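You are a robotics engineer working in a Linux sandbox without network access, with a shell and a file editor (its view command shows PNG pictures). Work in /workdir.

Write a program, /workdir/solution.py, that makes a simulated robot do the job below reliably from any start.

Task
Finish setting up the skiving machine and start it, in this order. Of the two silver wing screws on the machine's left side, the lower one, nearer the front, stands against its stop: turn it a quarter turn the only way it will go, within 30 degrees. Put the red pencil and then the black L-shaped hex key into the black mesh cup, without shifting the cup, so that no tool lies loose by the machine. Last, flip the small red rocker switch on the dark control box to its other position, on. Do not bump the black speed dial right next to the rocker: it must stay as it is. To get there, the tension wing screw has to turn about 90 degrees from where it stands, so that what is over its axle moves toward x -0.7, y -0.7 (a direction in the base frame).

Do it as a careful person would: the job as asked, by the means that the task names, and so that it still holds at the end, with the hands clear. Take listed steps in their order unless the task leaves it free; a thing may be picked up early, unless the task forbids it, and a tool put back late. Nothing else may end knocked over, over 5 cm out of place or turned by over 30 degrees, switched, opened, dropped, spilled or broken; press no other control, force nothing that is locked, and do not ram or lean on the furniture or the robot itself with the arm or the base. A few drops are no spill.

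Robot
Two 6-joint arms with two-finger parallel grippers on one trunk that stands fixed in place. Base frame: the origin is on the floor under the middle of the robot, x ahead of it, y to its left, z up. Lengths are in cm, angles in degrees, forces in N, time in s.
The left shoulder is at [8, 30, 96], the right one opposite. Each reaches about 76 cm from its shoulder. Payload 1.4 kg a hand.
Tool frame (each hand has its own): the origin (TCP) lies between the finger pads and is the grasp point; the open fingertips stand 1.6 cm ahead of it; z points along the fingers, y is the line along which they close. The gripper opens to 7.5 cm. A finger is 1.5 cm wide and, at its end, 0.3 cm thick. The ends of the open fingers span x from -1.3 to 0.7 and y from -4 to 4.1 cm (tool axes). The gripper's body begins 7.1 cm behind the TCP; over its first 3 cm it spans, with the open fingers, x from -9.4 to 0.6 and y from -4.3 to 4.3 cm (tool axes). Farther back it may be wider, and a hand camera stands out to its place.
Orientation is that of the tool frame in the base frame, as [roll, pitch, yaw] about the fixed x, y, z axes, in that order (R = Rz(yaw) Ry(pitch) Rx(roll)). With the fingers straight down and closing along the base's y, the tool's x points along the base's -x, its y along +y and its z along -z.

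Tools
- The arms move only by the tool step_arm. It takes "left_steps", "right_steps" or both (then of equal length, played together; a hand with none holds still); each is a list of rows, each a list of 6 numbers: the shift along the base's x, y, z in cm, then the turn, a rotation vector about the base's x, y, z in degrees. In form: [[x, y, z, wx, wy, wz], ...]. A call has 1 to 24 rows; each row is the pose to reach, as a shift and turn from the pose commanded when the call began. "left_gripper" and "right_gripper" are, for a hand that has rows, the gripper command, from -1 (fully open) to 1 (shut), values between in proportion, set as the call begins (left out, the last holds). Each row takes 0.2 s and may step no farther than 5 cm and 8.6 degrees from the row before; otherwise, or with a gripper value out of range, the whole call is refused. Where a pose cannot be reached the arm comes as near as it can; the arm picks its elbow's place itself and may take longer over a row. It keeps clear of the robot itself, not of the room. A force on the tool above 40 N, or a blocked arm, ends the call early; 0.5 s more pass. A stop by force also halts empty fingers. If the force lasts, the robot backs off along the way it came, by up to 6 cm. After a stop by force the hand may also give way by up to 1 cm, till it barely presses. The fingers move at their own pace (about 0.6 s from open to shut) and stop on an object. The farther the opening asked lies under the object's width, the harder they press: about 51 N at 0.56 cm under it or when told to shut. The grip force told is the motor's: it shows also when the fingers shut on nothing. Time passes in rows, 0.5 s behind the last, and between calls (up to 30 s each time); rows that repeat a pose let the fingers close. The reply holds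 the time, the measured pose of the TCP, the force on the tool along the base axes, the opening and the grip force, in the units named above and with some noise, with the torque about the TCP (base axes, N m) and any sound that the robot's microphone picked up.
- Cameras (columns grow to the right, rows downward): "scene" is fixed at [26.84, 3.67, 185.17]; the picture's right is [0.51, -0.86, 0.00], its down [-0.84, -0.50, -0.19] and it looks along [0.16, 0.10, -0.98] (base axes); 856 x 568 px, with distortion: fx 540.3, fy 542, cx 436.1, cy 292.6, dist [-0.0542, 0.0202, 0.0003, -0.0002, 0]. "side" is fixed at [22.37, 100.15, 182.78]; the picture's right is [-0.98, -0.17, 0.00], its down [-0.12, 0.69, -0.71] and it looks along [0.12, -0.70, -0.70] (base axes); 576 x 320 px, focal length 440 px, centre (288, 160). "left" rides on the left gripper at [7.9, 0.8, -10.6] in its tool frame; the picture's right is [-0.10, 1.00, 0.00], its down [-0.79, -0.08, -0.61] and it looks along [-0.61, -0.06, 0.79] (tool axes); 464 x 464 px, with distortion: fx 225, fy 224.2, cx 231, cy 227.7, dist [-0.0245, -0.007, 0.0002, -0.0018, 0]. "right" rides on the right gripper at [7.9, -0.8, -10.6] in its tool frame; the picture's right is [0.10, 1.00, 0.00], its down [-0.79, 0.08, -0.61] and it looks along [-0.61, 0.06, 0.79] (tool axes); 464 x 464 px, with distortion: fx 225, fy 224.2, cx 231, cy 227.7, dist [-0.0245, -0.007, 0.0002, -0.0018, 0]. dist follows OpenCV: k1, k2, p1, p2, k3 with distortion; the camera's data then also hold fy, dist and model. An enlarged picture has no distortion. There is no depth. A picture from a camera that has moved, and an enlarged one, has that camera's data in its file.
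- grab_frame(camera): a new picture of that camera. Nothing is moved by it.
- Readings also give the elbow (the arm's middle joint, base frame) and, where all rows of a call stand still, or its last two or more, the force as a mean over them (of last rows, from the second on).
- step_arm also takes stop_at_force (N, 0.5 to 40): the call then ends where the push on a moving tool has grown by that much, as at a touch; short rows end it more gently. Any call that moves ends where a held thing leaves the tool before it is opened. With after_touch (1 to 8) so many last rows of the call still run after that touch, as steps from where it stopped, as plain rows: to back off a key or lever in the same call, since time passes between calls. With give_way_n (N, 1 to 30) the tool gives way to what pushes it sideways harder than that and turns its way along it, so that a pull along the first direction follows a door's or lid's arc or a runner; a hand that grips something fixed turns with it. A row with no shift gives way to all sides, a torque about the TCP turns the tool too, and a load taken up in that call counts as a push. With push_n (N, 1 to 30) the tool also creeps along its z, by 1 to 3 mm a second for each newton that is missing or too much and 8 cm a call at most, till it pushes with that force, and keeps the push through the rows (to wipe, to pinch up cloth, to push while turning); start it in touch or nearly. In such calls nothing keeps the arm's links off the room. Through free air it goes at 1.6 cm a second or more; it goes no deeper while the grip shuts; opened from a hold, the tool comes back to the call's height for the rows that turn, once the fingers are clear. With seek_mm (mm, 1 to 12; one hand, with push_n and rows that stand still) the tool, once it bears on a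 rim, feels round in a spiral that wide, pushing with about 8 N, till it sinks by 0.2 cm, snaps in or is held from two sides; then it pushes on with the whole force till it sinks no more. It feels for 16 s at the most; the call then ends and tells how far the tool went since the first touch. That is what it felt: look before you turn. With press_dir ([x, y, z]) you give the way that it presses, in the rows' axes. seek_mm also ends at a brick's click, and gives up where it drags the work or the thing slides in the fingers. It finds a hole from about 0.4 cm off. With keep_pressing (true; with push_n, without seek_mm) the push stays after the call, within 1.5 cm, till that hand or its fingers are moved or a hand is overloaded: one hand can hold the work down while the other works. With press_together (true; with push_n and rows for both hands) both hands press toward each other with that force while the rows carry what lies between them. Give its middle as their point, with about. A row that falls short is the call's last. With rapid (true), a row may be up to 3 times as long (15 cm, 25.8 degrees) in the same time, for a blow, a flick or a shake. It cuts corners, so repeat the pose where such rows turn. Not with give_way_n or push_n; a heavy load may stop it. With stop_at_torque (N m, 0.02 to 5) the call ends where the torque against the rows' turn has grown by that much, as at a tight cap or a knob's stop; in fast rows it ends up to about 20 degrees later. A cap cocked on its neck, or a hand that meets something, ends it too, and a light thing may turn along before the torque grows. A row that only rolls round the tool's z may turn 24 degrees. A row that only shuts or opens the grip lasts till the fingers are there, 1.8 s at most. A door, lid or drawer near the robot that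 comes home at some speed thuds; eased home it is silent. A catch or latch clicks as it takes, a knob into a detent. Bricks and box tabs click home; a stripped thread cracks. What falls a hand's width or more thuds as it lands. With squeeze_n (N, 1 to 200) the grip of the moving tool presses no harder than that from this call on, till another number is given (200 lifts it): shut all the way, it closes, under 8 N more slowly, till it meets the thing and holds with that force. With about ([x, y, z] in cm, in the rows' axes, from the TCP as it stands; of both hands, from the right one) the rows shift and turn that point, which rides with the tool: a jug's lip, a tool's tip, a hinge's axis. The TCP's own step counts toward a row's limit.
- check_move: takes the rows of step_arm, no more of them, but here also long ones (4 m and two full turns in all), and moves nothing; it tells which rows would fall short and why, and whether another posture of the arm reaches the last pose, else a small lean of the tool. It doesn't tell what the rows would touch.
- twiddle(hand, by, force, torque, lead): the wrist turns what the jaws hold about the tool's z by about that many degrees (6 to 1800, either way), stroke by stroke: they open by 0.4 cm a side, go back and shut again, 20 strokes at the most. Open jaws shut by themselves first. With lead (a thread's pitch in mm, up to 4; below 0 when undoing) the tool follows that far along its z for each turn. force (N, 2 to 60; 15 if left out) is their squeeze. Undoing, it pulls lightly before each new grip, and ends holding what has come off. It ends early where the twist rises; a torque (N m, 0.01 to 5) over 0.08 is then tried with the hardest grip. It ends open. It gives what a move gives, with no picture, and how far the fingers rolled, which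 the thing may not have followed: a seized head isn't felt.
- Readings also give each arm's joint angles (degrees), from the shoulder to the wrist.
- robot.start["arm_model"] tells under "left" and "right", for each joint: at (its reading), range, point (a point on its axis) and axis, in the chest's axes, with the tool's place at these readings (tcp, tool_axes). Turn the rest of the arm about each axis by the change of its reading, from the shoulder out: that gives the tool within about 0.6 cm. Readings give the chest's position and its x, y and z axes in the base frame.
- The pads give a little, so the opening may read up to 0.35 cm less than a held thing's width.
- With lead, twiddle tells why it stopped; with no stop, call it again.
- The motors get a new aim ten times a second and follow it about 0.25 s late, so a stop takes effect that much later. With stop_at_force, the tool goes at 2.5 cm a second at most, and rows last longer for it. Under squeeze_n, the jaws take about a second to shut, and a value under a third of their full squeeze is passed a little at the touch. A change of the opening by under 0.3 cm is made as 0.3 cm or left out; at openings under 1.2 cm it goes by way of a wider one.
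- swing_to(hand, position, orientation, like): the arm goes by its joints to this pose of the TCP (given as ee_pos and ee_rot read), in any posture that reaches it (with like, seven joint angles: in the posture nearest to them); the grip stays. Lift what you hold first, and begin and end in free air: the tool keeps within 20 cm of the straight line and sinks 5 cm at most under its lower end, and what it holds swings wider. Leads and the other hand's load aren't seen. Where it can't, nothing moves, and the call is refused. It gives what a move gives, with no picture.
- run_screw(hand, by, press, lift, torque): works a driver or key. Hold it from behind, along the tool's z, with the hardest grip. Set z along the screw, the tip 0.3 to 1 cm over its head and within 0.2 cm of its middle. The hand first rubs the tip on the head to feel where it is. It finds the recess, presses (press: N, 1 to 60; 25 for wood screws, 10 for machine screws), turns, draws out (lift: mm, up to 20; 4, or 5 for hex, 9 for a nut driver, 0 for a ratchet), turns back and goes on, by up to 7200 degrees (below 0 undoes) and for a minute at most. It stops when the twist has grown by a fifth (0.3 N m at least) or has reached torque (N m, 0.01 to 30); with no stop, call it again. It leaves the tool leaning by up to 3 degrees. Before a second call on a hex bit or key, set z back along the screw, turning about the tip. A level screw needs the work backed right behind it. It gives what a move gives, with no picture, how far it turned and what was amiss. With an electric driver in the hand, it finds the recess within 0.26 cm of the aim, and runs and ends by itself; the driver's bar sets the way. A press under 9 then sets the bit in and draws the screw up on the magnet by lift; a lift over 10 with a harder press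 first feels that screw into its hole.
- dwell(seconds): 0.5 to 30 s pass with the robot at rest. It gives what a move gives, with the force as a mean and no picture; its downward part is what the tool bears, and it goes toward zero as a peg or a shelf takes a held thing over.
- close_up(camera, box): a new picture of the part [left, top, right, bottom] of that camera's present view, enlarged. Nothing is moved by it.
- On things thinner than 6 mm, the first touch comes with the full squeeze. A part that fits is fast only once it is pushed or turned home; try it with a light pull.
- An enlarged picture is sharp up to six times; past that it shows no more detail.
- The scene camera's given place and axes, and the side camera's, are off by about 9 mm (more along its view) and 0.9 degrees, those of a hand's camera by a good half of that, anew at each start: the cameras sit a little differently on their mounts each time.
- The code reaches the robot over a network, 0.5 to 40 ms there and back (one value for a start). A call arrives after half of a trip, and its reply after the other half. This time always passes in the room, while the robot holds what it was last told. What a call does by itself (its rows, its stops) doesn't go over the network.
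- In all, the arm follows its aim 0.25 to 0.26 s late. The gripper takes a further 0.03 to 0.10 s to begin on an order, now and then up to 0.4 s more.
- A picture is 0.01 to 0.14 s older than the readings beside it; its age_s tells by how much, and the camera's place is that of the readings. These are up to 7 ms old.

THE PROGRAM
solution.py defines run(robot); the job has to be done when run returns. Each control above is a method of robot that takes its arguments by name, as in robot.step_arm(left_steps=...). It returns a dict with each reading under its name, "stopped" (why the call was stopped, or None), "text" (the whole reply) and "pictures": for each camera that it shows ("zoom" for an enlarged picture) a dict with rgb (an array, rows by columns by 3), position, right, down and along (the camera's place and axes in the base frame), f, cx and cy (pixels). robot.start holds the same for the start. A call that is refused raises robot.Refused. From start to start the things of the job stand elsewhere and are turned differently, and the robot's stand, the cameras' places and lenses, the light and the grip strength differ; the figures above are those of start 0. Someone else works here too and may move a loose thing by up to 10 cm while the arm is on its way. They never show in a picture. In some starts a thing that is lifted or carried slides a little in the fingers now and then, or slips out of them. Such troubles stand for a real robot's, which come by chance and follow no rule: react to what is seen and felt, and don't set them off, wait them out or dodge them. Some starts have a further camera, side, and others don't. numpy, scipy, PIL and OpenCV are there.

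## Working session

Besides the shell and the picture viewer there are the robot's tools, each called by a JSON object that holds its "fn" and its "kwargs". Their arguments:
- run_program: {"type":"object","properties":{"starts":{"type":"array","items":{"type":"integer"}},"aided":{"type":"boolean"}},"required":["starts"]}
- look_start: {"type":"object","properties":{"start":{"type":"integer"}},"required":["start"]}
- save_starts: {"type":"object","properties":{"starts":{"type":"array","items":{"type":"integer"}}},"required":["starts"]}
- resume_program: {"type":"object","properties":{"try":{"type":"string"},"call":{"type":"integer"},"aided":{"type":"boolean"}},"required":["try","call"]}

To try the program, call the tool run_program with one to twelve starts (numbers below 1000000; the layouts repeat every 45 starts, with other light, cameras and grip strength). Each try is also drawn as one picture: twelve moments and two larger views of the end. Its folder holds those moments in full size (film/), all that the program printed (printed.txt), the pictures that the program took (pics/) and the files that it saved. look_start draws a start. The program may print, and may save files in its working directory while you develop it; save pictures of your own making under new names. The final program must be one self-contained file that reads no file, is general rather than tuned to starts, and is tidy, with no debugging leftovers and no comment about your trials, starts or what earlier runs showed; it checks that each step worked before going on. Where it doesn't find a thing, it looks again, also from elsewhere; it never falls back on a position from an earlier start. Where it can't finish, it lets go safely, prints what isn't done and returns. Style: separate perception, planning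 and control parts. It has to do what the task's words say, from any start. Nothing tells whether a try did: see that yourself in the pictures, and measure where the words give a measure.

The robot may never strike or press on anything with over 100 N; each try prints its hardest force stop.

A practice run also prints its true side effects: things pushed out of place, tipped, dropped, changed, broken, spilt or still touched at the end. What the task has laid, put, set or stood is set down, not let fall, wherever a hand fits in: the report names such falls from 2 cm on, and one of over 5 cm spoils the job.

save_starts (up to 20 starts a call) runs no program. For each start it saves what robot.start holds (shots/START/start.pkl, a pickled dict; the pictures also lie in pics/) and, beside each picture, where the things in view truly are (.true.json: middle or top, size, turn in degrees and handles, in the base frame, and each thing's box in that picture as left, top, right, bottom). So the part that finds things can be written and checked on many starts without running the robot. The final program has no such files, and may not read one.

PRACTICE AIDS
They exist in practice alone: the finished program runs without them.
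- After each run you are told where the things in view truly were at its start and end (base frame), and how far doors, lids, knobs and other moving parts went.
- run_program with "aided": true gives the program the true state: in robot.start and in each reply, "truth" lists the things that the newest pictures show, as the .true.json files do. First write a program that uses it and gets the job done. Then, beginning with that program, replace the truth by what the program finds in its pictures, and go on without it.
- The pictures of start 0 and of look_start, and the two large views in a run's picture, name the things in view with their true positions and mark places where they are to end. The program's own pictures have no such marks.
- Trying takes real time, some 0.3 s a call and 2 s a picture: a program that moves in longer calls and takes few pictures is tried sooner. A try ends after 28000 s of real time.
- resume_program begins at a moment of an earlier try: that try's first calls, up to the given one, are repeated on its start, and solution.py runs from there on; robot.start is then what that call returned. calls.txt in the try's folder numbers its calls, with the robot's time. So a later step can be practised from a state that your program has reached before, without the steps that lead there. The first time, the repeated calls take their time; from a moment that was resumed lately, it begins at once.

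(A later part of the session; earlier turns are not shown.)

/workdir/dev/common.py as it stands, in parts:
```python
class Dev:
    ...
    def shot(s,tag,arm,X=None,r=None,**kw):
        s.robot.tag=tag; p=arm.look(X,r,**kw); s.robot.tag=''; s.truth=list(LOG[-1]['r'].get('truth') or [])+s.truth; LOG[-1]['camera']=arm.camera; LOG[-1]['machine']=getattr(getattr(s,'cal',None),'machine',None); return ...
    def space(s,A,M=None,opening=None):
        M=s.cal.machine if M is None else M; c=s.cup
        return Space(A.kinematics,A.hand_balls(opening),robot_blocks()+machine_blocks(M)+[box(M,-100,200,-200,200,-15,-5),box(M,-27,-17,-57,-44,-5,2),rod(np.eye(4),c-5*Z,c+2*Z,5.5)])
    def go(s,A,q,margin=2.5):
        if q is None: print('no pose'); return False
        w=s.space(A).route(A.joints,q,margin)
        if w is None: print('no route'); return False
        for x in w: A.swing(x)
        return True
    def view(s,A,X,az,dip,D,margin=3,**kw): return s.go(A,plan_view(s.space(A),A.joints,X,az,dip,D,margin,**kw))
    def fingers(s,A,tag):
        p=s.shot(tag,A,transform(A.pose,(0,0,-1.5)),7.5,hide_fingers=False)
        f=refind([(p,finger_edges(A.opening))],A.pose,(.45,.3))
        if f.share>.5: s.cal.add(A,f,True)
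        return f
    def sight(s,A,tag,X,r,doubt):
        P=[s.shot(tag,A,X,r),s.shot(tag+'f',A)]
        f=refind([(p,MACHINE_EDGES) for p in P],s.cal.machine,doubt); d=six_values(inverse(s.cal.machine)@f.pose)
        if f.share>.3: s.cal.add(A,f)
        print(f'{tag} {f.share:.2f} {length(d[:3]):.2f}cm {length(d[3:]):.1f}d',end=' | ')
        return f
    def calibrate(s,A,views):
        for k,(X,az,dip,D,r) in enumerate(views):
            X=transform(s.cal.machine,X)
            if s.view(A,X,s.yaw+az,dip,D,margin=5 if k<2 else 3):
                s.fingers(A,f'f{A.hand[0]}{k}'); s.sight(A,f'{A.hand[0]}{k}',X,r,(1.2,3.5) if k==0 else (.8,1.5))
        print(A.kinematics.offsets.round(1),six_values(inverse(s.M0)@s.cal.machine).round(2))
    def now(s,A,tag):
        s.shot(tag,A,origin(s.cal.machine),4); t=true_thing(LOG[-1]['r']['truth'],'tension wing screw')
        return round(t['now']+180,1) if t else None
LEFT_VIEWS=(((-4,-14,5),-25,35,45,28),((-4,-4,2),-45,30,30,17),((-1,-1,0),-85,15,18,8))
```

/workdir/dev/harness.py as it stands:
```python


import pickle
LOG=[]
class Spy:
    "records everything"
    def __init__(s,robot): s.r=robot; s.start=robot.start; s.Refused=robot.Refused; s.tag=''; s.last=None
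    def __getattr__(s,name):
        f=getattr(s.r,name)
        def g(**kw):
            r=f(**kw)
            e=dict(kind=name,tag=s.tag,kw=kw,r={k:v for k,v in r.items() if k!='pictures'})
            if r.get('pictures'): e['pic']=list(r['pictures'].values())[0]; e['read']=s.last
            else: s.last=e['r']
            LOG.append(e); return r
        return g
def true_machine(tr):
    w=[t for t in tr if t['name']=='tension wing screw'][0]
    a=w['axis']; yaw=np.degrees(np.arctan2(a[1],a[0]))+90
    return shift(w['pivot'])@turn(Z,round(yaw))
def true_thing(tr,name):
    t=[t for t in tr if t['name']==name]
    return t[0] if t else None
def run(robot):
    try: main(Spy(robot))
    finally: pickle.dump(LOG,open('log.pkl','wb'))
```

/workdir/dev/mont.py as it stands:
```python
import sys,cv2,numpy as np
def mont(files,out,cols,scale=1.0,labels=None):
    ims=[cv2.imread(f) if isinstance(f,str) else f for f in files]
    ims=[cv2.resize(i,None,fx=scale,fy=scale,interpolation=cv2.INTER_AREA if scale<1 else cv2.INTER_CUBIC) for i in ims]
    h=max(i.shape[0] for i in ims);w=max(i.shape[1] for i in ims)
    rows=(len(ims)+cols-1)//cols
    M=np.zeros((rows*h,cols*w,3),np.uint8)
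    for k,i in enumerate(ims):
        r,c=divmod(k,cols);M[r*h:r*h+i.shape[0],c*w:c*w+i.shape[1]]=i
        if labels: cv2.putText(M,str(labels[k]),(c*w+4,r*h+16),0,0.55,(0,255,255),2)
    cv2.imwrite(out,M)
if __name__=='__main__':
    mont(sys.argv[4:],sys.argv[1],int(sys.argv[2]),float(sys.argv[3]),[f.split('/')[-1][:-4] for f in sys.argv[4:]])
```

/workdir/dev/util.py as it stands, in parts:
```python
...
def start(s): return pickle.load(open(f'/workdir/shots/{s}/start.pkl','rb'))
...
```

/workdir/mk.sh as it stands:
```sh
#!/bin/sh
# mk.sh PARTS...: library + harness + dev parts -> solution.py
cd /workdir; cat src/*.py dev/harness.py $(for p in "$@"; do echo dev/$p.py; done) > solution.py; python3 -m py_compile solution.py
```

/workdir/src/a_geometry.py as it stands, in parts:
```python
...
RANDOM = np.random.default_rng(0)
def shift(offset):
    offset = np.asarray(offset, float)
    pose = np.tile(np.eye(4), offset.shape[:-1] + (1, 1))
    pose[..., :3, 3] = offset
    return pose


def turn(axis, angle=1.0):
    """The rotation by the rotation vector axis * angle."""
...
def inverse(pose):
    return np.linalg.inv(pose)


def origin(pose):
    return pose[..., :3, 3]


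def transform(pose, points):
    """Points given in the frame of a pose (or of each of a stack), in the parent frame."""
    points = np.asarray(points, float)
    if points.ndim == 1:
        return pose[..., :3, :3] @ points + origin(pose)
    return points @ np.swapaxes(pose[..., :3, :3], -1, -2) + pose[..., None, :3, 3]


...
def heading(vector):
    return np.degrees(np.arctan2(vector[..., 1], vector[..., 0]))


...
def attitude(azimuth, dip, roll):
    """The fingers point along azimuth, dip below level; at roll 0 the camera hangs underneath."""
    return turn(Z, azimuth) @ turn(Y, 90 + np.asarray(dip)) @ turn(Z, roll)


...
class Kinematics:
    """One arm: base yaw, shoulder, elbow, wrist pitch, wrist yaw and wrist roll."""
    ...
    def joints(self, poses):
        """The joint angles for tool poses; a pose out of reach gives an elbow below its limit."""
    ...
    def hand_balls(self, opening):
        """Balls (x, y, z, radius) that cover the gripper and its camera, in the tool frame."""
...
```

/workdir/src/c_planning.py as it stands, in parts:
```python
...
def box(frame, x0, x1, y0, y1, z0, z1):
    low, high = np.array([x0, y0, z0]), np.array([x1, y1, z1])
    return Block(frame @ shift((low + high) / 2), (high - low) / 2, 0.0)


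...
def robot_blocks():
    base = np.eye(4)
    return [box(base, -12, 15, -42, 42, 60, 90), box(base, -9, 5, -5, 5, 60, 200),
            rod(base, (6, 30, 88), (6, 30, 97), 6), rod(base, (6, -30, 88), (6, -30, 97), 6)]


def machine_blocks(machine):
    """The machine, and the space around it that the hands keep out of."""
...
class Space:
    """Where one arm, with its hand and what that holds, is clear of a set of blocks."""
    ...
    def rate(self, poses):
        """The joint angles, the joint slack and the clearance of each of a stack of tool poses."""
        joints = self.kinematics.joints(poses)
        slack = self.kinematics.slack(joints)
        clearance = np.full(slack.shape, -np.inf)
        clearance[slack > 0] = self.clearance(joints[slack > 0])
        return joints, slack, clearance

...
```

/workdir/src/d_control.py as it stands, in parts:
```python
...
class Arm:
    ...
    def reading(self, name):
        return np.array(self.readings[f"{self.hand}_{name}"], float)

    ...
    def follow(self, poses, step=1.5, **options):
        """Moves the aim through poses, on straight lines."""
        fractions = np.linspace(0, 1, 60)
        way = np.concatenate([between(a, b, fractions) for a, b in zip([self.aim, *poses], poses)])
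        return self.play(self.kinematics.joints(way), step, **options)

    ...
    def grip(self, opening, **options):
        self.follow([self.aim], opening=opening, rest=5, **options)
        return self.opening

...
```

```bash
cd /workdir/dev; cat > t6.py <<'EOF'
from lib import *
K=Kinematics('left')
ST={'8':(0,75.9,10),'0':(45,57.2,50.1),'22':(45,43.1,71.3)}
pe=np.arange(-10,75,1.);AZ=np.arange(-22,-50,-2)
for n,(yaw,x,y) in ST.items():
  M=shift((x,y,83.3))@turn(Z,yaw)
  for w,mg in ((4.6,.8),(4.6,.5)):
    sp=Space(K,K.hand_balls(w),robot_blocks()+machine_blocks(M)+[box(np.eye(4),-100,200,-200,200,70,78.3)])
    print(n,w,mg,'az','    '.join(f'{a:3d}' for a in AZ))
    for g in (-10,0,10,20):
        o=[]
        for az in AZ:
            P=M@shift((0,-.26,0))@turn(Y,pe)@attitude(az,0,-90+g)@shift((-.4,0,-1.1))
            q,sl,cl=sp.rate(P);ok=(sl>0)&(cl>mg)
            o.append(f'{pe[ok].min():3.0f}:{pe[ok].max():2.0f}' if ok.any() else '   -  ')
        print(f'     g{g:4d}',' '.join(o))
EOF
python3 t6.py
```

```text
8 4.6 0.8 az -22    -24    -26    -28    -30    -32    -34    -36    -38    -40    -42    -44    -46    -48
     g -10  32:41  31:41  32:40  34:38  37:37    -      -      -      -      -      -      -      -      -  
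     g   0  37:39  36:38  34:37  30:36  18:34  21:32  25:30    -      -      -      -      -      -      -  
     g  10    -      -      -    27:34  27:32  28:30  28:28    -      -      -      -      -      -      -  
     g  20    -      -      -      -      -      -      -      -      -      -      -      -      -      -  
8 4.6 0.5 az -22    -24    -26    -28    -30    -32    -34    -36    -38    -40    -42    -44    -46    -48
     g -10  30:41  29:41  28:40  30:38  33:37  35:35    -      -      -      -      -      -      -      -  
     g   0  36:39  34:38  32:37  16:36  15:34  14:32  16:30  20:27    -      -      -      -      -      -  
     g  10    -      -    22:35  21:34  20:32  18:30  16:28  12:25  16:21    -      -      -      -      -  
     g  20    -      -      -      -      -      -      -      -      -      -      -      -      -      -  
0 4.6 0.8 az -22    -24    -26    -28    -30    -32    -34    -36    -38    -40    -42    -44    -46    -48
     g -10  32:74  31:74  32:74  34:74  37:74  40:74  43:74  46:74  50:74  54:74  59:71    -      -      -  
     g   0  37:74  36:74  34:74  30:74  18:74  21:74  25:74  29:74  35:74  42:74  50:74  58:74  66:72    -  
     g  10  42:74  40:74  38:74  27:74  27:74  28:74  28:74  28:74  28:74  37:74  48:74  56:74  62:74  66:74
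     g  20  50:74  50:74  51:74  51:74  52:74  52:74  52:74  53:74  53:74  53:74    -      -      -      -  
0 4.6 0.5 az -22    -24    -26    -28    -30    -32    -34    -36    -38    -40    -42    -44    -46    -48
     g -10  30:74  29:74  28:74  30:74  33:74  35:74  39:74  42:74  46:74  50:74  54:74  59:69    -      -  
     g   0  36:74  34:74  32:74  16:74  15:74  14:74  16:74  20:74  25:74  32:74  41:74  49:74  58:74  67:71
     g  10  41:74  39:74  22:74  21:74  20:74  18:74  16:74  12:74  16:74  28:74  39:74  48:74  55:74  60:74
     g  20  44:74  41:74  36:74  36:74  37:74  37:74  37:74  37:74  37:74  36:74  68:74    -      -      -  
22 4.6 0.8 az -22    -24    -26    -28    -30    -32    -34    -36    -38    -40    -42    -44    -46    -48
     g -10  32:74  31:74  32:74  34:74  37:74  40:73  43:72  46:71  50:70  54:68  59:67    -      -      -  
     g   0  37:74  36:74  34:74  30:73  18:72  21:71  25:70  29:69  35:67  42:66  50:64  58:62    -      -  
     g  10  42:73  40:73  38:72  27:71  27:70  28:69  28:68  28:66  28:65  37:63  48:61  56:59    -      -  
     g  20  50:72  50:71  51:70  51:69  52:68  52:67  52:66  53:64  53:63  53:61    -      -      -      -  
22 4.6 0.5 az -22    -24    -26    -28    -30    -32    -34    -36    -38    -40    -42    -44    -46    -48
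     g -10  30:74  29:74  28:74  30:74  33:74  35:73  39:72  42:71  46:70  50:68  54:67  59:65    -      -  
     g   0  36:74  34:74  32:74  16:73  15:72  14:71  16:70  20:69  25:67  32:66  41:64  49:62  58:60    -  
     g  10  41:73  39:73  22:72  21:71  20:70  18:69  16:68  12:66  16:65  28:63  39:61  48:59  55:57    -  
     g  20  44:72  41:71  36:70  36:69  37:68  37:67  37:66  37:64  37:63  36:61    -      -      -      -  
```

```bash
cd /workdir; cat >> src/c_planning.py <<'EOF'


Stroke = namedtuple("Stroke", "azimuth low high")


def pinch_pose(machine, azimuth, tilt, back=0.0):
    """The fingertips astride the screw's collar, turned by tilt about its axle; back draws them off."""
    return (machine @ shift(COLLAR) @ turn(Y, tilt) @ attitude(azimuth, 0, -90)
            @ shift((-0.4, 0, -1.1 - back)))


def plan_stroke(space, machine):
    """The widest turn about the screw's axle that the hand can make, or None."""
    tilts = np.arange(5, 66)
    for margin, least in ((1.2, 30), (0.8, 12), (0.5, 10), (0.3, 6)):
        strokes = []
        for azimuth in range(-42, -21):
            _, slack, clearance = space.rate(pinch_pose(machine, azimuth, tilts))
            usable = np.concatenate([[0], (slack > 0.5) & (clearance > margin), [0]])
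            bounds = np.flatnonzero(np.diff(usable)).reshape(-1, 2)
            strokes += [Stroke(azimuth, tilts[first], tilts[last - 1]) for first, last in bounds]
        widest = max(strokes, key=lambda stroke: stroke.high - stroke.low, default=None)
        if widest and widest.high - widest.low >= least:
            return widest
    return None
EOF
echo 'COLLAR=np.array([0,-.26,0])' >> dev/model0.py
cat > dev/e5.py <<'EOF'
def main(robot):
    global RANDOM; RANDOM=np.random.default_rng(int(robot.start['pictures']['scene']['rgb'].sum()))
    D=Dev(robot);L=D.L
    D.calibrate(L,LEFT_VIEWS); D.shot('axial0',L,origin(D.cal.machine),2.5)
    L.grip(4.6); M=D.cal.machine
    S=plan_stroke(D.space(L),M); print(S)
    def P(pe,back=0): return pinch_pose(M,S.azimuth,pe,back)
    mid=(S.low+S.high)/2
    D.go(L,L.kinematics.joints(P(mid,4)))
    M=D.sight(L,'pre',transform(M,(-2,-2,1)),8,(.4,.8)).pose; S=plan_stroke(D.space(L,M),M); print(S)
    L.follow([P(mid,1.5)]);f=D.sight(L,'at',transform(M,(-2,-2,1)),8,(.3,.6)); M=f.pose;S=plan_stroke(D.space(L,M),M); print(S)
    L.follow([P(mid)],step=1)
    n=int(np.ceil(90/(S.high-S.low-1)));lo=S.high-90/n-1;cur=mid
    for k in range(n):
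        L.follow([P(pe) for pe in np.linspace(cur,S.high,8)[1:]],step=2.5)
        a=D.now(L,f'o{k}'); e=origin(inverse(P(S.high))@L.pose).round(1)
        L.grip(0,squeeze_n=15); L.grip(0); b=D.now(L,f'g{k}'); w=L.opening
        L.follow([P(pe) for pe in np.linspace(S.high,lo,8)[1:]],step=1.5); c=D.now(L,f's{k}')
        print(k,a,b,c,'w',w,L.opening,e,'F',L.reading('force'),L.readings['stopped']); cur=lo
        L.grip(4.6)
    L.follow([P(lo,5)]); L.grip(7.5)
    X=origin(D.cal.machine); D.view(L,X,D.yaw-85,15,18); D.shot('axial1w',L,X,8);D.shot('axial1wf',L); D.shot('axial1',L,X,2.5); print(D.now(L,'end'))
    D.go(L,np.array([-10,-10,68,78,90,0.]));R=D.R
    for k,(X,az,dip,d,r) in enumerate((((-6,-20,3),20,35,45,28),((-12,-12,0),0,40,32,18),((-12,-25,0),50,35,35,22),((-8,-16,3),-10,20,38,24))):
        X=transform(D.cal.machine,X)
        if D.view(R,X,D.yaw+az,dip,d,margin=5): D.shot(f'r{k}',R,X,r); D.shot(f'r{k}f',R); D.fingers(R,f'fr{k}')
    X=transform(D.cal.machine,(-22,-49,0))
    for k in range(2):
        if D.view(R,X,heading(X-R.kinematics.base)+k*30,45,28-8*k): D.shot(f'b{k}',R,X,12); D.shot(f'bf{k}',R)
EOF
./mk.sh model0 common e5
```

```text
(no output)
```

{"fn": "run_program", "kwargs": {"starts": [13,22,16,39], "aided": true}}

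```text
start 13: the program ran to its end; ended at 164 s after 137 calls; force stops 0; side effects: none; picture: runs/011_start13/film.png
truly, at the start (base frame, cm): tension wing screw middle [75.9, 9.5, 83.3], turned to -180.0 degrees (shut -180.0, open 180.0); pencil middle [33.0, 19.1, 78.4], turned 129.0 degrees; pen pot middle [48.6, -10.9, 82.9], turned 47.0 degrees; hex key middle [24.3, -1.7, 78.2], turned -155.0 degrees; skiver switch middle [53.2, -37.3, 83.1], turned to 9.0 degrees (shut 9.0, open -9.0); speed dial middle [53.0, -42.4, 83.4], turned to -45.0 degrees (shut -45.0, open 45.0); brown leather middle [46.4, 22.8, 78.4], turned to -0.0 degrees (shut 0.0, open 80.0); tan leather pocket middle [49.5, 23.0, 78.4], turned -86.0 degrees; brown leather middle [52.5, 23.2, 78.4], turned to -0.0 degrees (shut 0.0, open 80.0); brown leather middle [56.5, 23.9, 78.4], turned to -0.0 degrees (shut 0.0, open 80.0); chestnut leather offcut middle [55.0, -20.3, 78.1], turned -140.0 degrees; chestnut leather pocket middle [59.5, 23.5, 78.4], turned -97.0 degrees; chestnut trial strip middle [51.0, 12.5, 78.1], turned -94.0 degrees; brown leather middle [62.5, 23.1, 78.4], turned to -0.0 degrees (shut 0.0, open 80.0); gridded work mat middle [59.5, 43.5, 78.1], turned -90.0 degrees; spindle feed knob middle [60.8, -15.5, 80.8], turned to 0.0 degrees (shut -180.0, open 180.0)
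truly, at the end (base frame, cm): tension wing screw middle [75.9, 9.5, 83.3], turned to -75.5 degrees (shut -180.0, open 180.0); pencil middle [33.0, 19.1, 78.4], turned 129.0 degrees; pen pot middle [48.6, -10.9, 82.9], turned 47.0 degrees; hex key middle [24.3, -1.7, 78.2], turned -155.0 degrees; skiver switch middle [53.2, -37.3, 83.1], turned to 9.0 degrees (shut 9.0, open -9.0); speed dial middle [53.0, -42.4, 83.4], turned to -45.0 degrees (shut -45.0, open 45.0); hand wheel middle [70.0, -32.0, 84.6], turned to 0.0 degrees (shut 0.0, open 360.0); burnishing wheel middle [63.0, -55.8, 87.5], turned to 0.0 degrees (shut 0.0, open 360.0); chestnut leather offcut middle [55.0, -20.3, 78.1], turned -140.0 degrees; spindle feed knob middle [60.8, -15.5, 80.8], turned to 0.0 degrees (shut -180.0, open 180.0); burnisher switch middle [54.5, -65.0, 81.7], turned to 9.0 degrees (shut 9.0, open -9.0); skiving machine cord middle [77.5, -46.9, 78.6]; bench brush middle [46.9, -62.3, 79.8], turned -90.0 degrees; wide knurled knob middle [61.2, -9.8, 81.3], turned to 0.0 degrees (shut -180.0, open 180.0); bare spindle middle [70.0, -7.0, 84.6], turned to 0.0 degrees (shut 0.0, open 360.0); presser foot middle [71.1, -2.3, 95.3], slid to 0.06 (shut 0.0, open 0.8)
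truly, parts that move: tension wing screw turns from -180 (shut) to 180 (open) degrees: -180 at the start, -180 to -75.3 on the way, -75.5 at the end; skiver switch turns from 9 (shut) to -9 (open) degrees: 9 at the start, 9 to 9 on the way, 9 at the end; speed dial turns from -45 (shut) to 45 (open) degrees: -45 at the start, -45 to -45 on the way, -45 at the end; brown leather turns from 0 (shut) to 80 (open) degrees: -0 at the start, -0 to -0 on the way, -0 at the end; brown leather turns from 0 (shut) to 80 (open) degrees: -0 at the start, -0 to -0 on the way, -0 at the end; brown leather turns from 0 (shut) to 80 (open) degrees: -0 at the start, -0 to -0 on the way, -0 at the end; brown leather turns from 0 (shut) to 80 (open) degrees: -0 at the start, -0 to -0 on the way, -0 at the end; spindle feed knob turns from -180 (shut) to 180 (open) degrees: 0 at the start, 0 to 0 on the way, 0 at the end
l0 0.51 3.11cm 5.1d | l1 0.64 0.20cm 0.5d | l2 0.50 0.36cm 0.9d | [ 0.  -0.1 -0.5 -2.9 -0.8 -3.1] [ 1.79 -0.45  0.34  0.    0.   -0.  ]
Stroke(azimuth=-27, low=np.int64(15), high=np.int64(26))
pre 0.44 0.13cm 0.6d | Stroke(azimuth=-27, low=np.int64(15), high=np.int64(26))
at 0.37 0.15cm 0.3d | Stroke(azimuth=-27, low=np.int64(15), high=np.int64(26))
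0 4.2 20.0 31.1 w 1.89 1.89 [-0.6  2.4  0.3] F [-17.4   4.6   6. ] None
1 28.3 31.2 41.3 w 1.89 1.89 [-0.5  2.3  0.4] F [-16.7   2.8   6.8] None
2 40.9 36.9 47.0 w 1.87 1.87 [-0.5  2.4  0.5] F [-15.1   2.1   5.6] None
3 46.2 46.9 57.4 w 1.89 1.89 [-0.4  2.8  0.6] F [-12.8   0.9   4.6] None
4 56.2 57.1 65.2 w 1.87 1.87 [-0.1  1.9  0.4] F [-12.5   0.2   6. ] None
5 62.4 59.4 69.1 w 1.87 1.87 [-0.2  2.5  0.5] F [-17.9   2.    5.2] None
6 66.4 72.7 82.8 w 1.87 1.87 [-0.1  2.3  0.5] F [-15.9   2.1   5.4] None
7 81.0 84.9 95.6 w 1.89 1.89 [-0.2  2.6  0.5] F [-15.2   1.8   6.2] None
8 92.1 94.0 104.7 w 1.87 1.87 [-0.4  2.6  0.4] F [-8.1  1.3  2.1] None
104.5

start 22: the program ran to its end; ended at 126 s after 94 calls; force stops 0; side effects: none; picture: runs/011_start22/film.png
truly, at the start (base frame, cm): tension wing screw middle [43.4, 71.0, 83.3], turned to -180.0 degrees (shut -180.0, open 180.0); pencil middle [22.9, 39.3, 78.4], turned -22.0 degrees; pen pot middle [50.4, 26.5, 82.9], turned 153.0 degrees; hex key middle [20.2, 23.4, 78.2], turned 50.0 degrees; skiver switch middle [60.4, 21.8, 83.1], turned to 9.0 degrees (shut 9.0, open -9.0); speed dial middle [63.9, 18.1, 83.4], turned to -45.0 degrees (shut -45.0, open 45.0); brown leather middle [17.2, 64.1, 78.4], turned to -0.0 degrees (shut 0.0, open 80.0); tan leather pocket middle [15.2, 61.9, 78.4], turned -41.0 degrees; brown leather middle [19.5, 67.4, 78.4], turned to -0.0 degrees (shut 0.0, open 80.0); chestnut trial strip middle [23.7, 55.5, 78.1], turned -49.0 degrees; brown leather middle [13.2, 59.6, 78.4], turned to -0.0 degrees (shut 0.0, open 80.0); chestnut leather pocket middle [21.9, 69.3, 78.4], turned -52.0 degrees; brown leather middle [24.3, 71.1, 78.4], turned to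 -0.0 degrees (shut 0.0, open 80.0); roller tilt knob middle [34.4, 58.8, 82.9], turned to 0.0 degrees (shut -180.0, open 180.0); roller height knob middle [34.6, 59.0, 80.1], turned to 0.0 degrees (shut -180.0, open 180.0); brown leather middle [27.5, 73.5, 78.4], turned to 0.0 degrees (shut 0.0, open 80.0)
truly, at the end (base frame, cm): tension wing screw middle [43.4, 71.0, 83.3], turned to -93.1 degrees (shut -180.0, open 180.0); pencil middle [22.9, 39.3, 78.4], turned -22.0 degrees; pen pot middle [50.4, 26.5, 82.9], turned 153.0 degrees; hex key middle [20.2, 23.4, 78.2], turned 50.0 degrees; skiver switch middle [60.4, 21.8, 83.1], turned to 9.0 degrees (shut 9.0, open -9.0); speed dial middle [63.9, 18.1, 83.4], turned to -45.0 degrees (shut -45.0, open 45.0); chestnut leather offcut middle [56.5, 35.2, 78.1], turned -93.0 degrees; burnishing wheel middle [80.4, 15.7, 87.5], turned to 0.0 degrees (shut 0.0, open 360.0); hand wheel middle [68.6, 37.5, 84.6], turned to 0.0 degrees (shut 0.0, open 360.0); spindle feed knob middle [50.4, 42.6, 80.8], turned to 0.0 degrees (shut -180.0, open 180.0); foot lift lever middle [43.6, 58.7, 103.7], turned to -0.0 degrees (shut 0.0, open 60.0); burnisher switch middle [80.9, 3.2, 81.7], turned to 9.0 degrees (shut 9.0, open -9.0); bench brush middle [73.7, -0.3, 79.8], turned -45.0 degrees; thickness dial middle [51.6, 61.2, 108.0], turned to 0.0 degrees (shut -60.0, open 120.0); wide knurled knob middle [46.6, 46.9, 81.3], turned to 0.0 degrees (shut -180.0, open 180.0); skiving machine cord middle [84.5, 32.2, 78.6]
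truly, parts that move: tension wing screw turns from -180 (shut) to 180 (open) degrees: -180 at the start, -180 to -93.1 on the way, -93.1 at the end; skiver switch turns from 9 (shut) to -9 (open) degrees: 9 at the start, 9 to 9 on the way, 9 at the end; speed dial turns from -45 (shut) to 45 (open) degrees: -45 at the start, -45 to -45 on the way, -45 at the end; brown leather turns from 0 (shut) to 80 (open) degrees: -0 at the start, -0 to -0 on the way, -0 at the end; brown leather turns from 0 (shut) to 80 (open) degrees: -0 at the start, -0 to -0 on the way, -0 at the end; brown leather turns from 0 (shut) to 80 (open) degrees: -0 at the start, -0 to -0 on the way, -0 at the end; brown leather turns from 0 (shut) to 80 (open) degrees: -0 at the start, -0 to -0 on the way, -0 at the end; roller tilt knob turns from -180 (shut) to 180 (open) degrees: 0 at the start, 0 to 0 on the way, 0 at the end
l0 0.54 4.81cm 5.9d | l1 0.65 0.57cm 0.6d | l2 0.57 0.66cm 0.5d | [ 0.   0.4  0.3  2.5 -3.9  2.5] [-0.66 -0.11  0.58  0.    0.    0.09]
Stroke(azimuth=-31, low=np.int64(28), high=np.int64(65))
pre 0.54 0.22cm 0.6d | Stroke(azimuth=-31, low=np.int64(28), high=np.int64(65))
at 0.50 0.13cm 0.5d | Stroke(azimuth=-31, low=np.int64(28), high=np.int64(65))
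0 0.0 0.0 29.7 w 1.88 1.88 [ 0.3 -0.3 -0.5] F [-2.7  1.   1.3] None
1 29.7 29.8 60.3 w 1.88 1.88 [ 0.2 -0.3 -0.5] F [-3.1  0.8  1.3] None
2 60.3 56.7 86.9 w 1.88 1.88 [ 0.3 -0.4 -0.5] F [-2.5  1.5  1.6] None
86.9

start 16: the program ran to its end; ended at 103 s after 89 calls; force stops 0; side effects: none; picture: runs/011_start16/film.png
truly, at the start (base frame, cm): tension wing screw middle [57.5, 49.8, 83.3], turned to -180.0 degrees (shut -180.0, open 180.0); pencil middle [26.0, 14.6, 78.4], turned 70.0 degrees; pen pot middle [49.4, -0.9, 82.9], turned -104.0 degrees; hex key middle [40.9, -6.7, 78.2], turned -29.0 degrees; skiver switch middle [74.6, 0.6, 83.1], turned to 9.0 degrees (shut 9.0, open -9.0); speed dial middle [78.1, -3.1, 83.4], turned to -45.0 degrees (shut -45.0, open 45.0); chestnut trial strip middle [37.8, 34.3, 78.1], turned -49.0 degrees; roller tilt knob middle [48.5, 37.6, 82.9], turned to 0.0 degrees (shut -180.0, open 180.0); tan leather offcut middle [49.0, 26.6, 78.1], turned -15.0 degrees; roller height knob middle [48.7, 37.8, 80.1], turned to 0.0 degrees (shut -180.0, open 180.0); brown leather middle [53.6, 35.3, 87.9], turned to 0.6 degrees (shut 0.0, open 80.0); small knurled knob middle [54.2, 33.5, 83.9], turned to 0.0 degrees (shut -180.0, open 180.0); tan leather pocket middle [55.6, 37.3, 89.2], turned -45.0 degrees; tan leather pocket middle [29.3, 40.7, 78.4], turned -41.0 degrees; brown leather middle [27.3, 38.3, 78.4], turned to -0.0 degrees (shut 0.0, open 80.0); brown leather middle [31.3, 42.9, 78.4], turned to -0.0 degrees (shut 0.0, open 80.0)
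truly, at the end (base frame, cm): tension wing screw middle [57.5, 49.8, 83.3], turned to -93.2 degrees (shut -180.0, open 180.0); pencil middle [26.0, 14.6, 78.4], turned 70.0 degrees; pen pot middle [49.4, -0.9, 82.9], turned -104.0 degrees; hex key middle [40.9, -6.7, 78.2], turned -29.0 degrees; skiver switch middle [74.6, 0.6, 83.1], turned to 9.0 degrees (shut 9.0, open -9.0); speed dial middle [78.1, -3.1, 83.4], turned to -45.0 degrees (shut -45.0, open 45.0); chestnut leather offcut middle [69.9, 7.9, 78.1], turned -95.0 degrees; hand wheel middle [82.7, 16.3, 84.6], turned to 0.0 degrees (shut 0.0, open 360.0); burnishing wheel middle [94.6, -5.5, 87.5], turned to 0.0 degrees (shut 0.0, open 360.0); spindle feed knob middle [64.5, 21.4, 80.8], turned to 0.0 degrees (shut -180.0, open 180.0); foot lift lever middle [57.7, 37.5, 103.7], turned to -0.0 degrees (shut 0.0, open 60.0); wide knurled knob middle [60.8, 25.7, 81.3], turned to 0.0 degrees (shut -180.0, open 180.0); burnisher switch middle [95.1, -18.1, 81.7], turned to 9.0 degrees (shut 9.0, open -9.0); bench brush middle [87.8, -21.5, 79.8], turned -45.0 degrees; thickness dial middle [65.8, 40.0, 108.0], turned to 0.0 degrees (shut -60.0, open 120.0); skiving machine cord middle [98.6, 11.0, 78.6]
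truly, parts that move: tension wing screw turns from -180 (shut) to 180 (open) degrees: -180 at the start, -180 to -93.2 on the way, -93.2 at the end; skiver switch turns from 9 (shut) to -9 (open) degrees: 9 at the start, 9 to 9 on the way, 9 at the end; speed dial turns from -45 (shut) to 45 (open) degrees: -45 at the start, -45 to -45 on the way, -45 at the end; roller tilt knob turns from -180 (shut) to 180 (open) degrees: 0 at the start, 0 to 0 on the way, 0 at the end; roller height knob turns from -180 (shut) to 180 (open) degrees: 0 at the start, 0 to 0 on the way, 0 at the end; brown leather turns from 0 (shut) to 80 (open) degrees: 0.6 at the start, 0.6 to 0.6 on the way, 0.6 at the end; small knurled knob turns from -180 (shut) to 180 (open) degrees: 0 at the start, 0 to 0 on the way, 0 at the end; brown leather turns from 0 (shut) to 80 (open) degrees: -0 at the start, -0 to -0 on the way, -0 at the end
l0 0.54 0.58cm 2.9d | l1 0.65 0.65cm 1.5d | l2 0.51 0.48cm 0.7d | [-0.  -0.3 -0.   1.1 -0.9 -2.6] [ 0.05 -0.16  0.45  0.    0.   -0.35]
Stroke(azimuth=-31, low=np.int64(28), high=np.int64(65))
pre 0.53 0.08cm 0.7d | Stroke(azimuth=-31, low=np.int64(28), high=np.int64(65))
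at 0.50 0.07cm 0.4d | Stroke(azimuth=-31, low=np.int64(28), high=np.int64(65))
0 0.0 0.0 29.1 w 1.86 1.86 [ 0.2 -0.1 -0.2] F [0.  0.1 2. ] None
1 29.1 28.8 58.3 w 1.89 1.89 [ 0.1 -0.1 -0.3] F [0.4 0.5 0.5] None
2 58.5 57.9 86.8 w 1.89 1.89 [ 0.2 -0.1 -0.2] F [-0.1 -0.2  2.3] None
86.8

start 39: the program ran to its end; ended at 164 s after 137 calls; force stops 0; side effects: none; picture: runs/011_start39/film.png
truly, at the start (base frame, cm): tension wing screw middle [75.9, 9.5, 83.3], turned to -180.0 degrees (shut -180.0, open 180.0); pencil middle [34.0, 9.5, 78.4], turned -18.0 degrees; pen pot middle [35.3, -20.7, 82.9], turned -84.0 degrees; hex key middle [19.4, -8.0, 78.2], turned 69.0 degrees; skiver switch middle [53.2, -37.3, 83.1], turned to 9.0 degrees (shut 9.0, open -9.0); speed dial middle [53.0, -42.4, 83.4], turned to -45.0 degrees (shut -45.0, open 45.0); brown leather middle [46.4, 22.8, 78.4], turned to -0.0 degrees (shut 0.0, open 80.0); tan leather pocket middle [49.5, 23.0, 78.4], turned -86.0 degrees; brown leather middle [52.5, 23.2, 78.4], turned to -0.0 degrees (shut 0.0, open 80.0); chestnut leather offcut middle [55.0, -22.2, 78.1], turned -140.0 degrees; brown leather middle [56.5, 23.9, 78.4], turned to -0.0 degrees (shut 0.0, open 80.0); chestnut leather pocket middle [59.5, 23.5, 78.4], turned -97.0 degrees; chestnut trial strip middle [51.0, 12.5, 78.1], turned -94.0 degrees; brown leather middle [62.5, 23.1, 78.4], turned to -0.0 degrees (shut 0.0, open 80.0); gridded work mat middle [59.5, 43.5, 78.1], turned -90.0 degrees; spindle feed knob middle [60.8, -15.5, 80.8], turned to 0.0 degrees (shut -180.0, open 180.0)
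truly, at the end (base frame, cm): tension wing screw middle [75.9, 9.5, 83.3], turned to -71.1 degrees (shut -180.0, open 180.0); pencil middle [34.0, 9.5, 78.4], turned -18.0 degrees; pen pot middle [35.3, -20.7, 82.9], turned -84.0 degrees; hex key middle [19.4, -8.0, 78.2], turned 69.0 degrees; skiver switch middle [53.2, -37.3, 83.1], turned to 9.0 degrees (shut 9.0, open -9.0); speed dial middle [53.0, -42.4, 83.4], turned to -45.0 degrees (shut -45.0, open 45.0); burnishing wheel middle [63.0, -55.8, 87.5], turned to 0.0 degrees (shut 0.0, open 360.0); hand wheel middle [70.0, -32.0, 84.6], turned to 0.0 degrees (shut 0.0, open 360.0); chestnut leather offcut middle [55.0, -22.2, 78.1], turned -140.0 degrees; burnisher switch middle [54.5, -65.0, 81.7], turned to 9.0 degrees (shut 9.0, open -9.0); spindle feed knob middle [60.8, -15.5, 80.8], turned to 0.0 degrees (shut -180.0, open 180.0); skiving machine cord middle [77.5, -46.9, 78.6]; bench brush middle [46.9, -62.3, 79.8], turned -90.0 degrees; wide knurled knob middle [61.2, -9.8, 81.3], turned to 0.0 degrees (shut -180.0, open 180.0); presser foot middle [71.1, -2.3, 95.3], slid to 0.06 (shut 0.0, open 0.8); emery roller middle [69.8, -1.5, 88.7], turned to 0.0 degrees (shut 0.0, open 360.0)
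truly, parts that move: tension wing screw turns from -180 (shut) to 180 (open) degrees: -180 at the start, -180 to -70.7 on the way, -71.1 at the end; skiver switch turns from 9 (shut) to -9 (open) degrees: 9 at the start, 9 to 9 on the way, 9 at the end; speed dial turns from -45 (shut) to 45 (open) degrees: -45 at the start, -45 to -45 on the way, -45 at the end; brown leather turns from 0 (shut) to 80 (open) degrees: -0 at the start, -0 to -0 on the way, -0 at the end; brown leather turns from 0 (shut) to 80 (open) degrees: -0 at the start, -0 to -0 on the way, -0 at the end; brown leather turns from 0 (shut) to 80 (open) degrees: -0 at the start, -0 to -0 on the way, -0 at the end; brown leather turns from 0 (shut) to 80 (open) degrees: -0 at the start, -0 to -0 on the way, 0 at the end; spindle feed knob turns from -180 (shut) to 180 (open) degrees: 0 at the start, 0 to 0 on the way, 0 at the end
l0 0.54 2.01cm 3.2d | l1 0.67 0.36cm 0.6d | l2 0.50 0.37cm 0.9d | [-0.  -0.1 -0.4 -2.2 -0.1 -1.7] [ 1.39 -0.22  0.4   0.    0.   -0.27]
Stroke(azimuth=-29, low=np.int64(15), high=np.int64(26))
pre 0.51 0.15cm 0.8d | Stroke(azimuth=-29, low=np.int64(15), high=np.int64(27))
at 0.45 0.16cm 0.3d | Stroke(azimuth=-28, low=np.int64(16), high=np.int64(28))
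0 0.1 11.2 30.6 w 2.0 1.88 [-0.5  2.1  0.5] F [-13.    2.5   3.8] None
1 30.3 34.7 45.3 w 1.86 1.86 [-0.2  1.   0.2] F [-7.4 -0.7  3. ] None
2 44.2 47.6 58.7 w 1.88 1.88 [-0.2  2.3  0.5] F [-12.8   1.8   5.3] None
3 57.3 58.7 64.4 w 1.88 1.86 [-0.1  2.3  0.5] F [-13.6   1.    4.7] None
4 62.9 63.6 72.8 w 1.88 1.88 [-0.2  2.4  0.5] F [-17.8   2.5   4.8] None
5 70.5 71.7 81.5 w 1.86 1.86 [-0.1  2.   0.4] F [-14.2   2.5   3.4] None
6 81.4 82.3 93.5 w 1.88 1.88 [-0.1  2.1  0.5] F [-12.4   0.1   5.2] None
7 93.1 92.9 100.7 w 1.86 1.86 [-0.1  2.7  0.6] F [-8.   1.   2.9] None
8 100.6 99.5 109.3 w 1.88 1.88 [-0.1  2.5  0.6] F [-12.9   1.1   5.2] None
108.9
```

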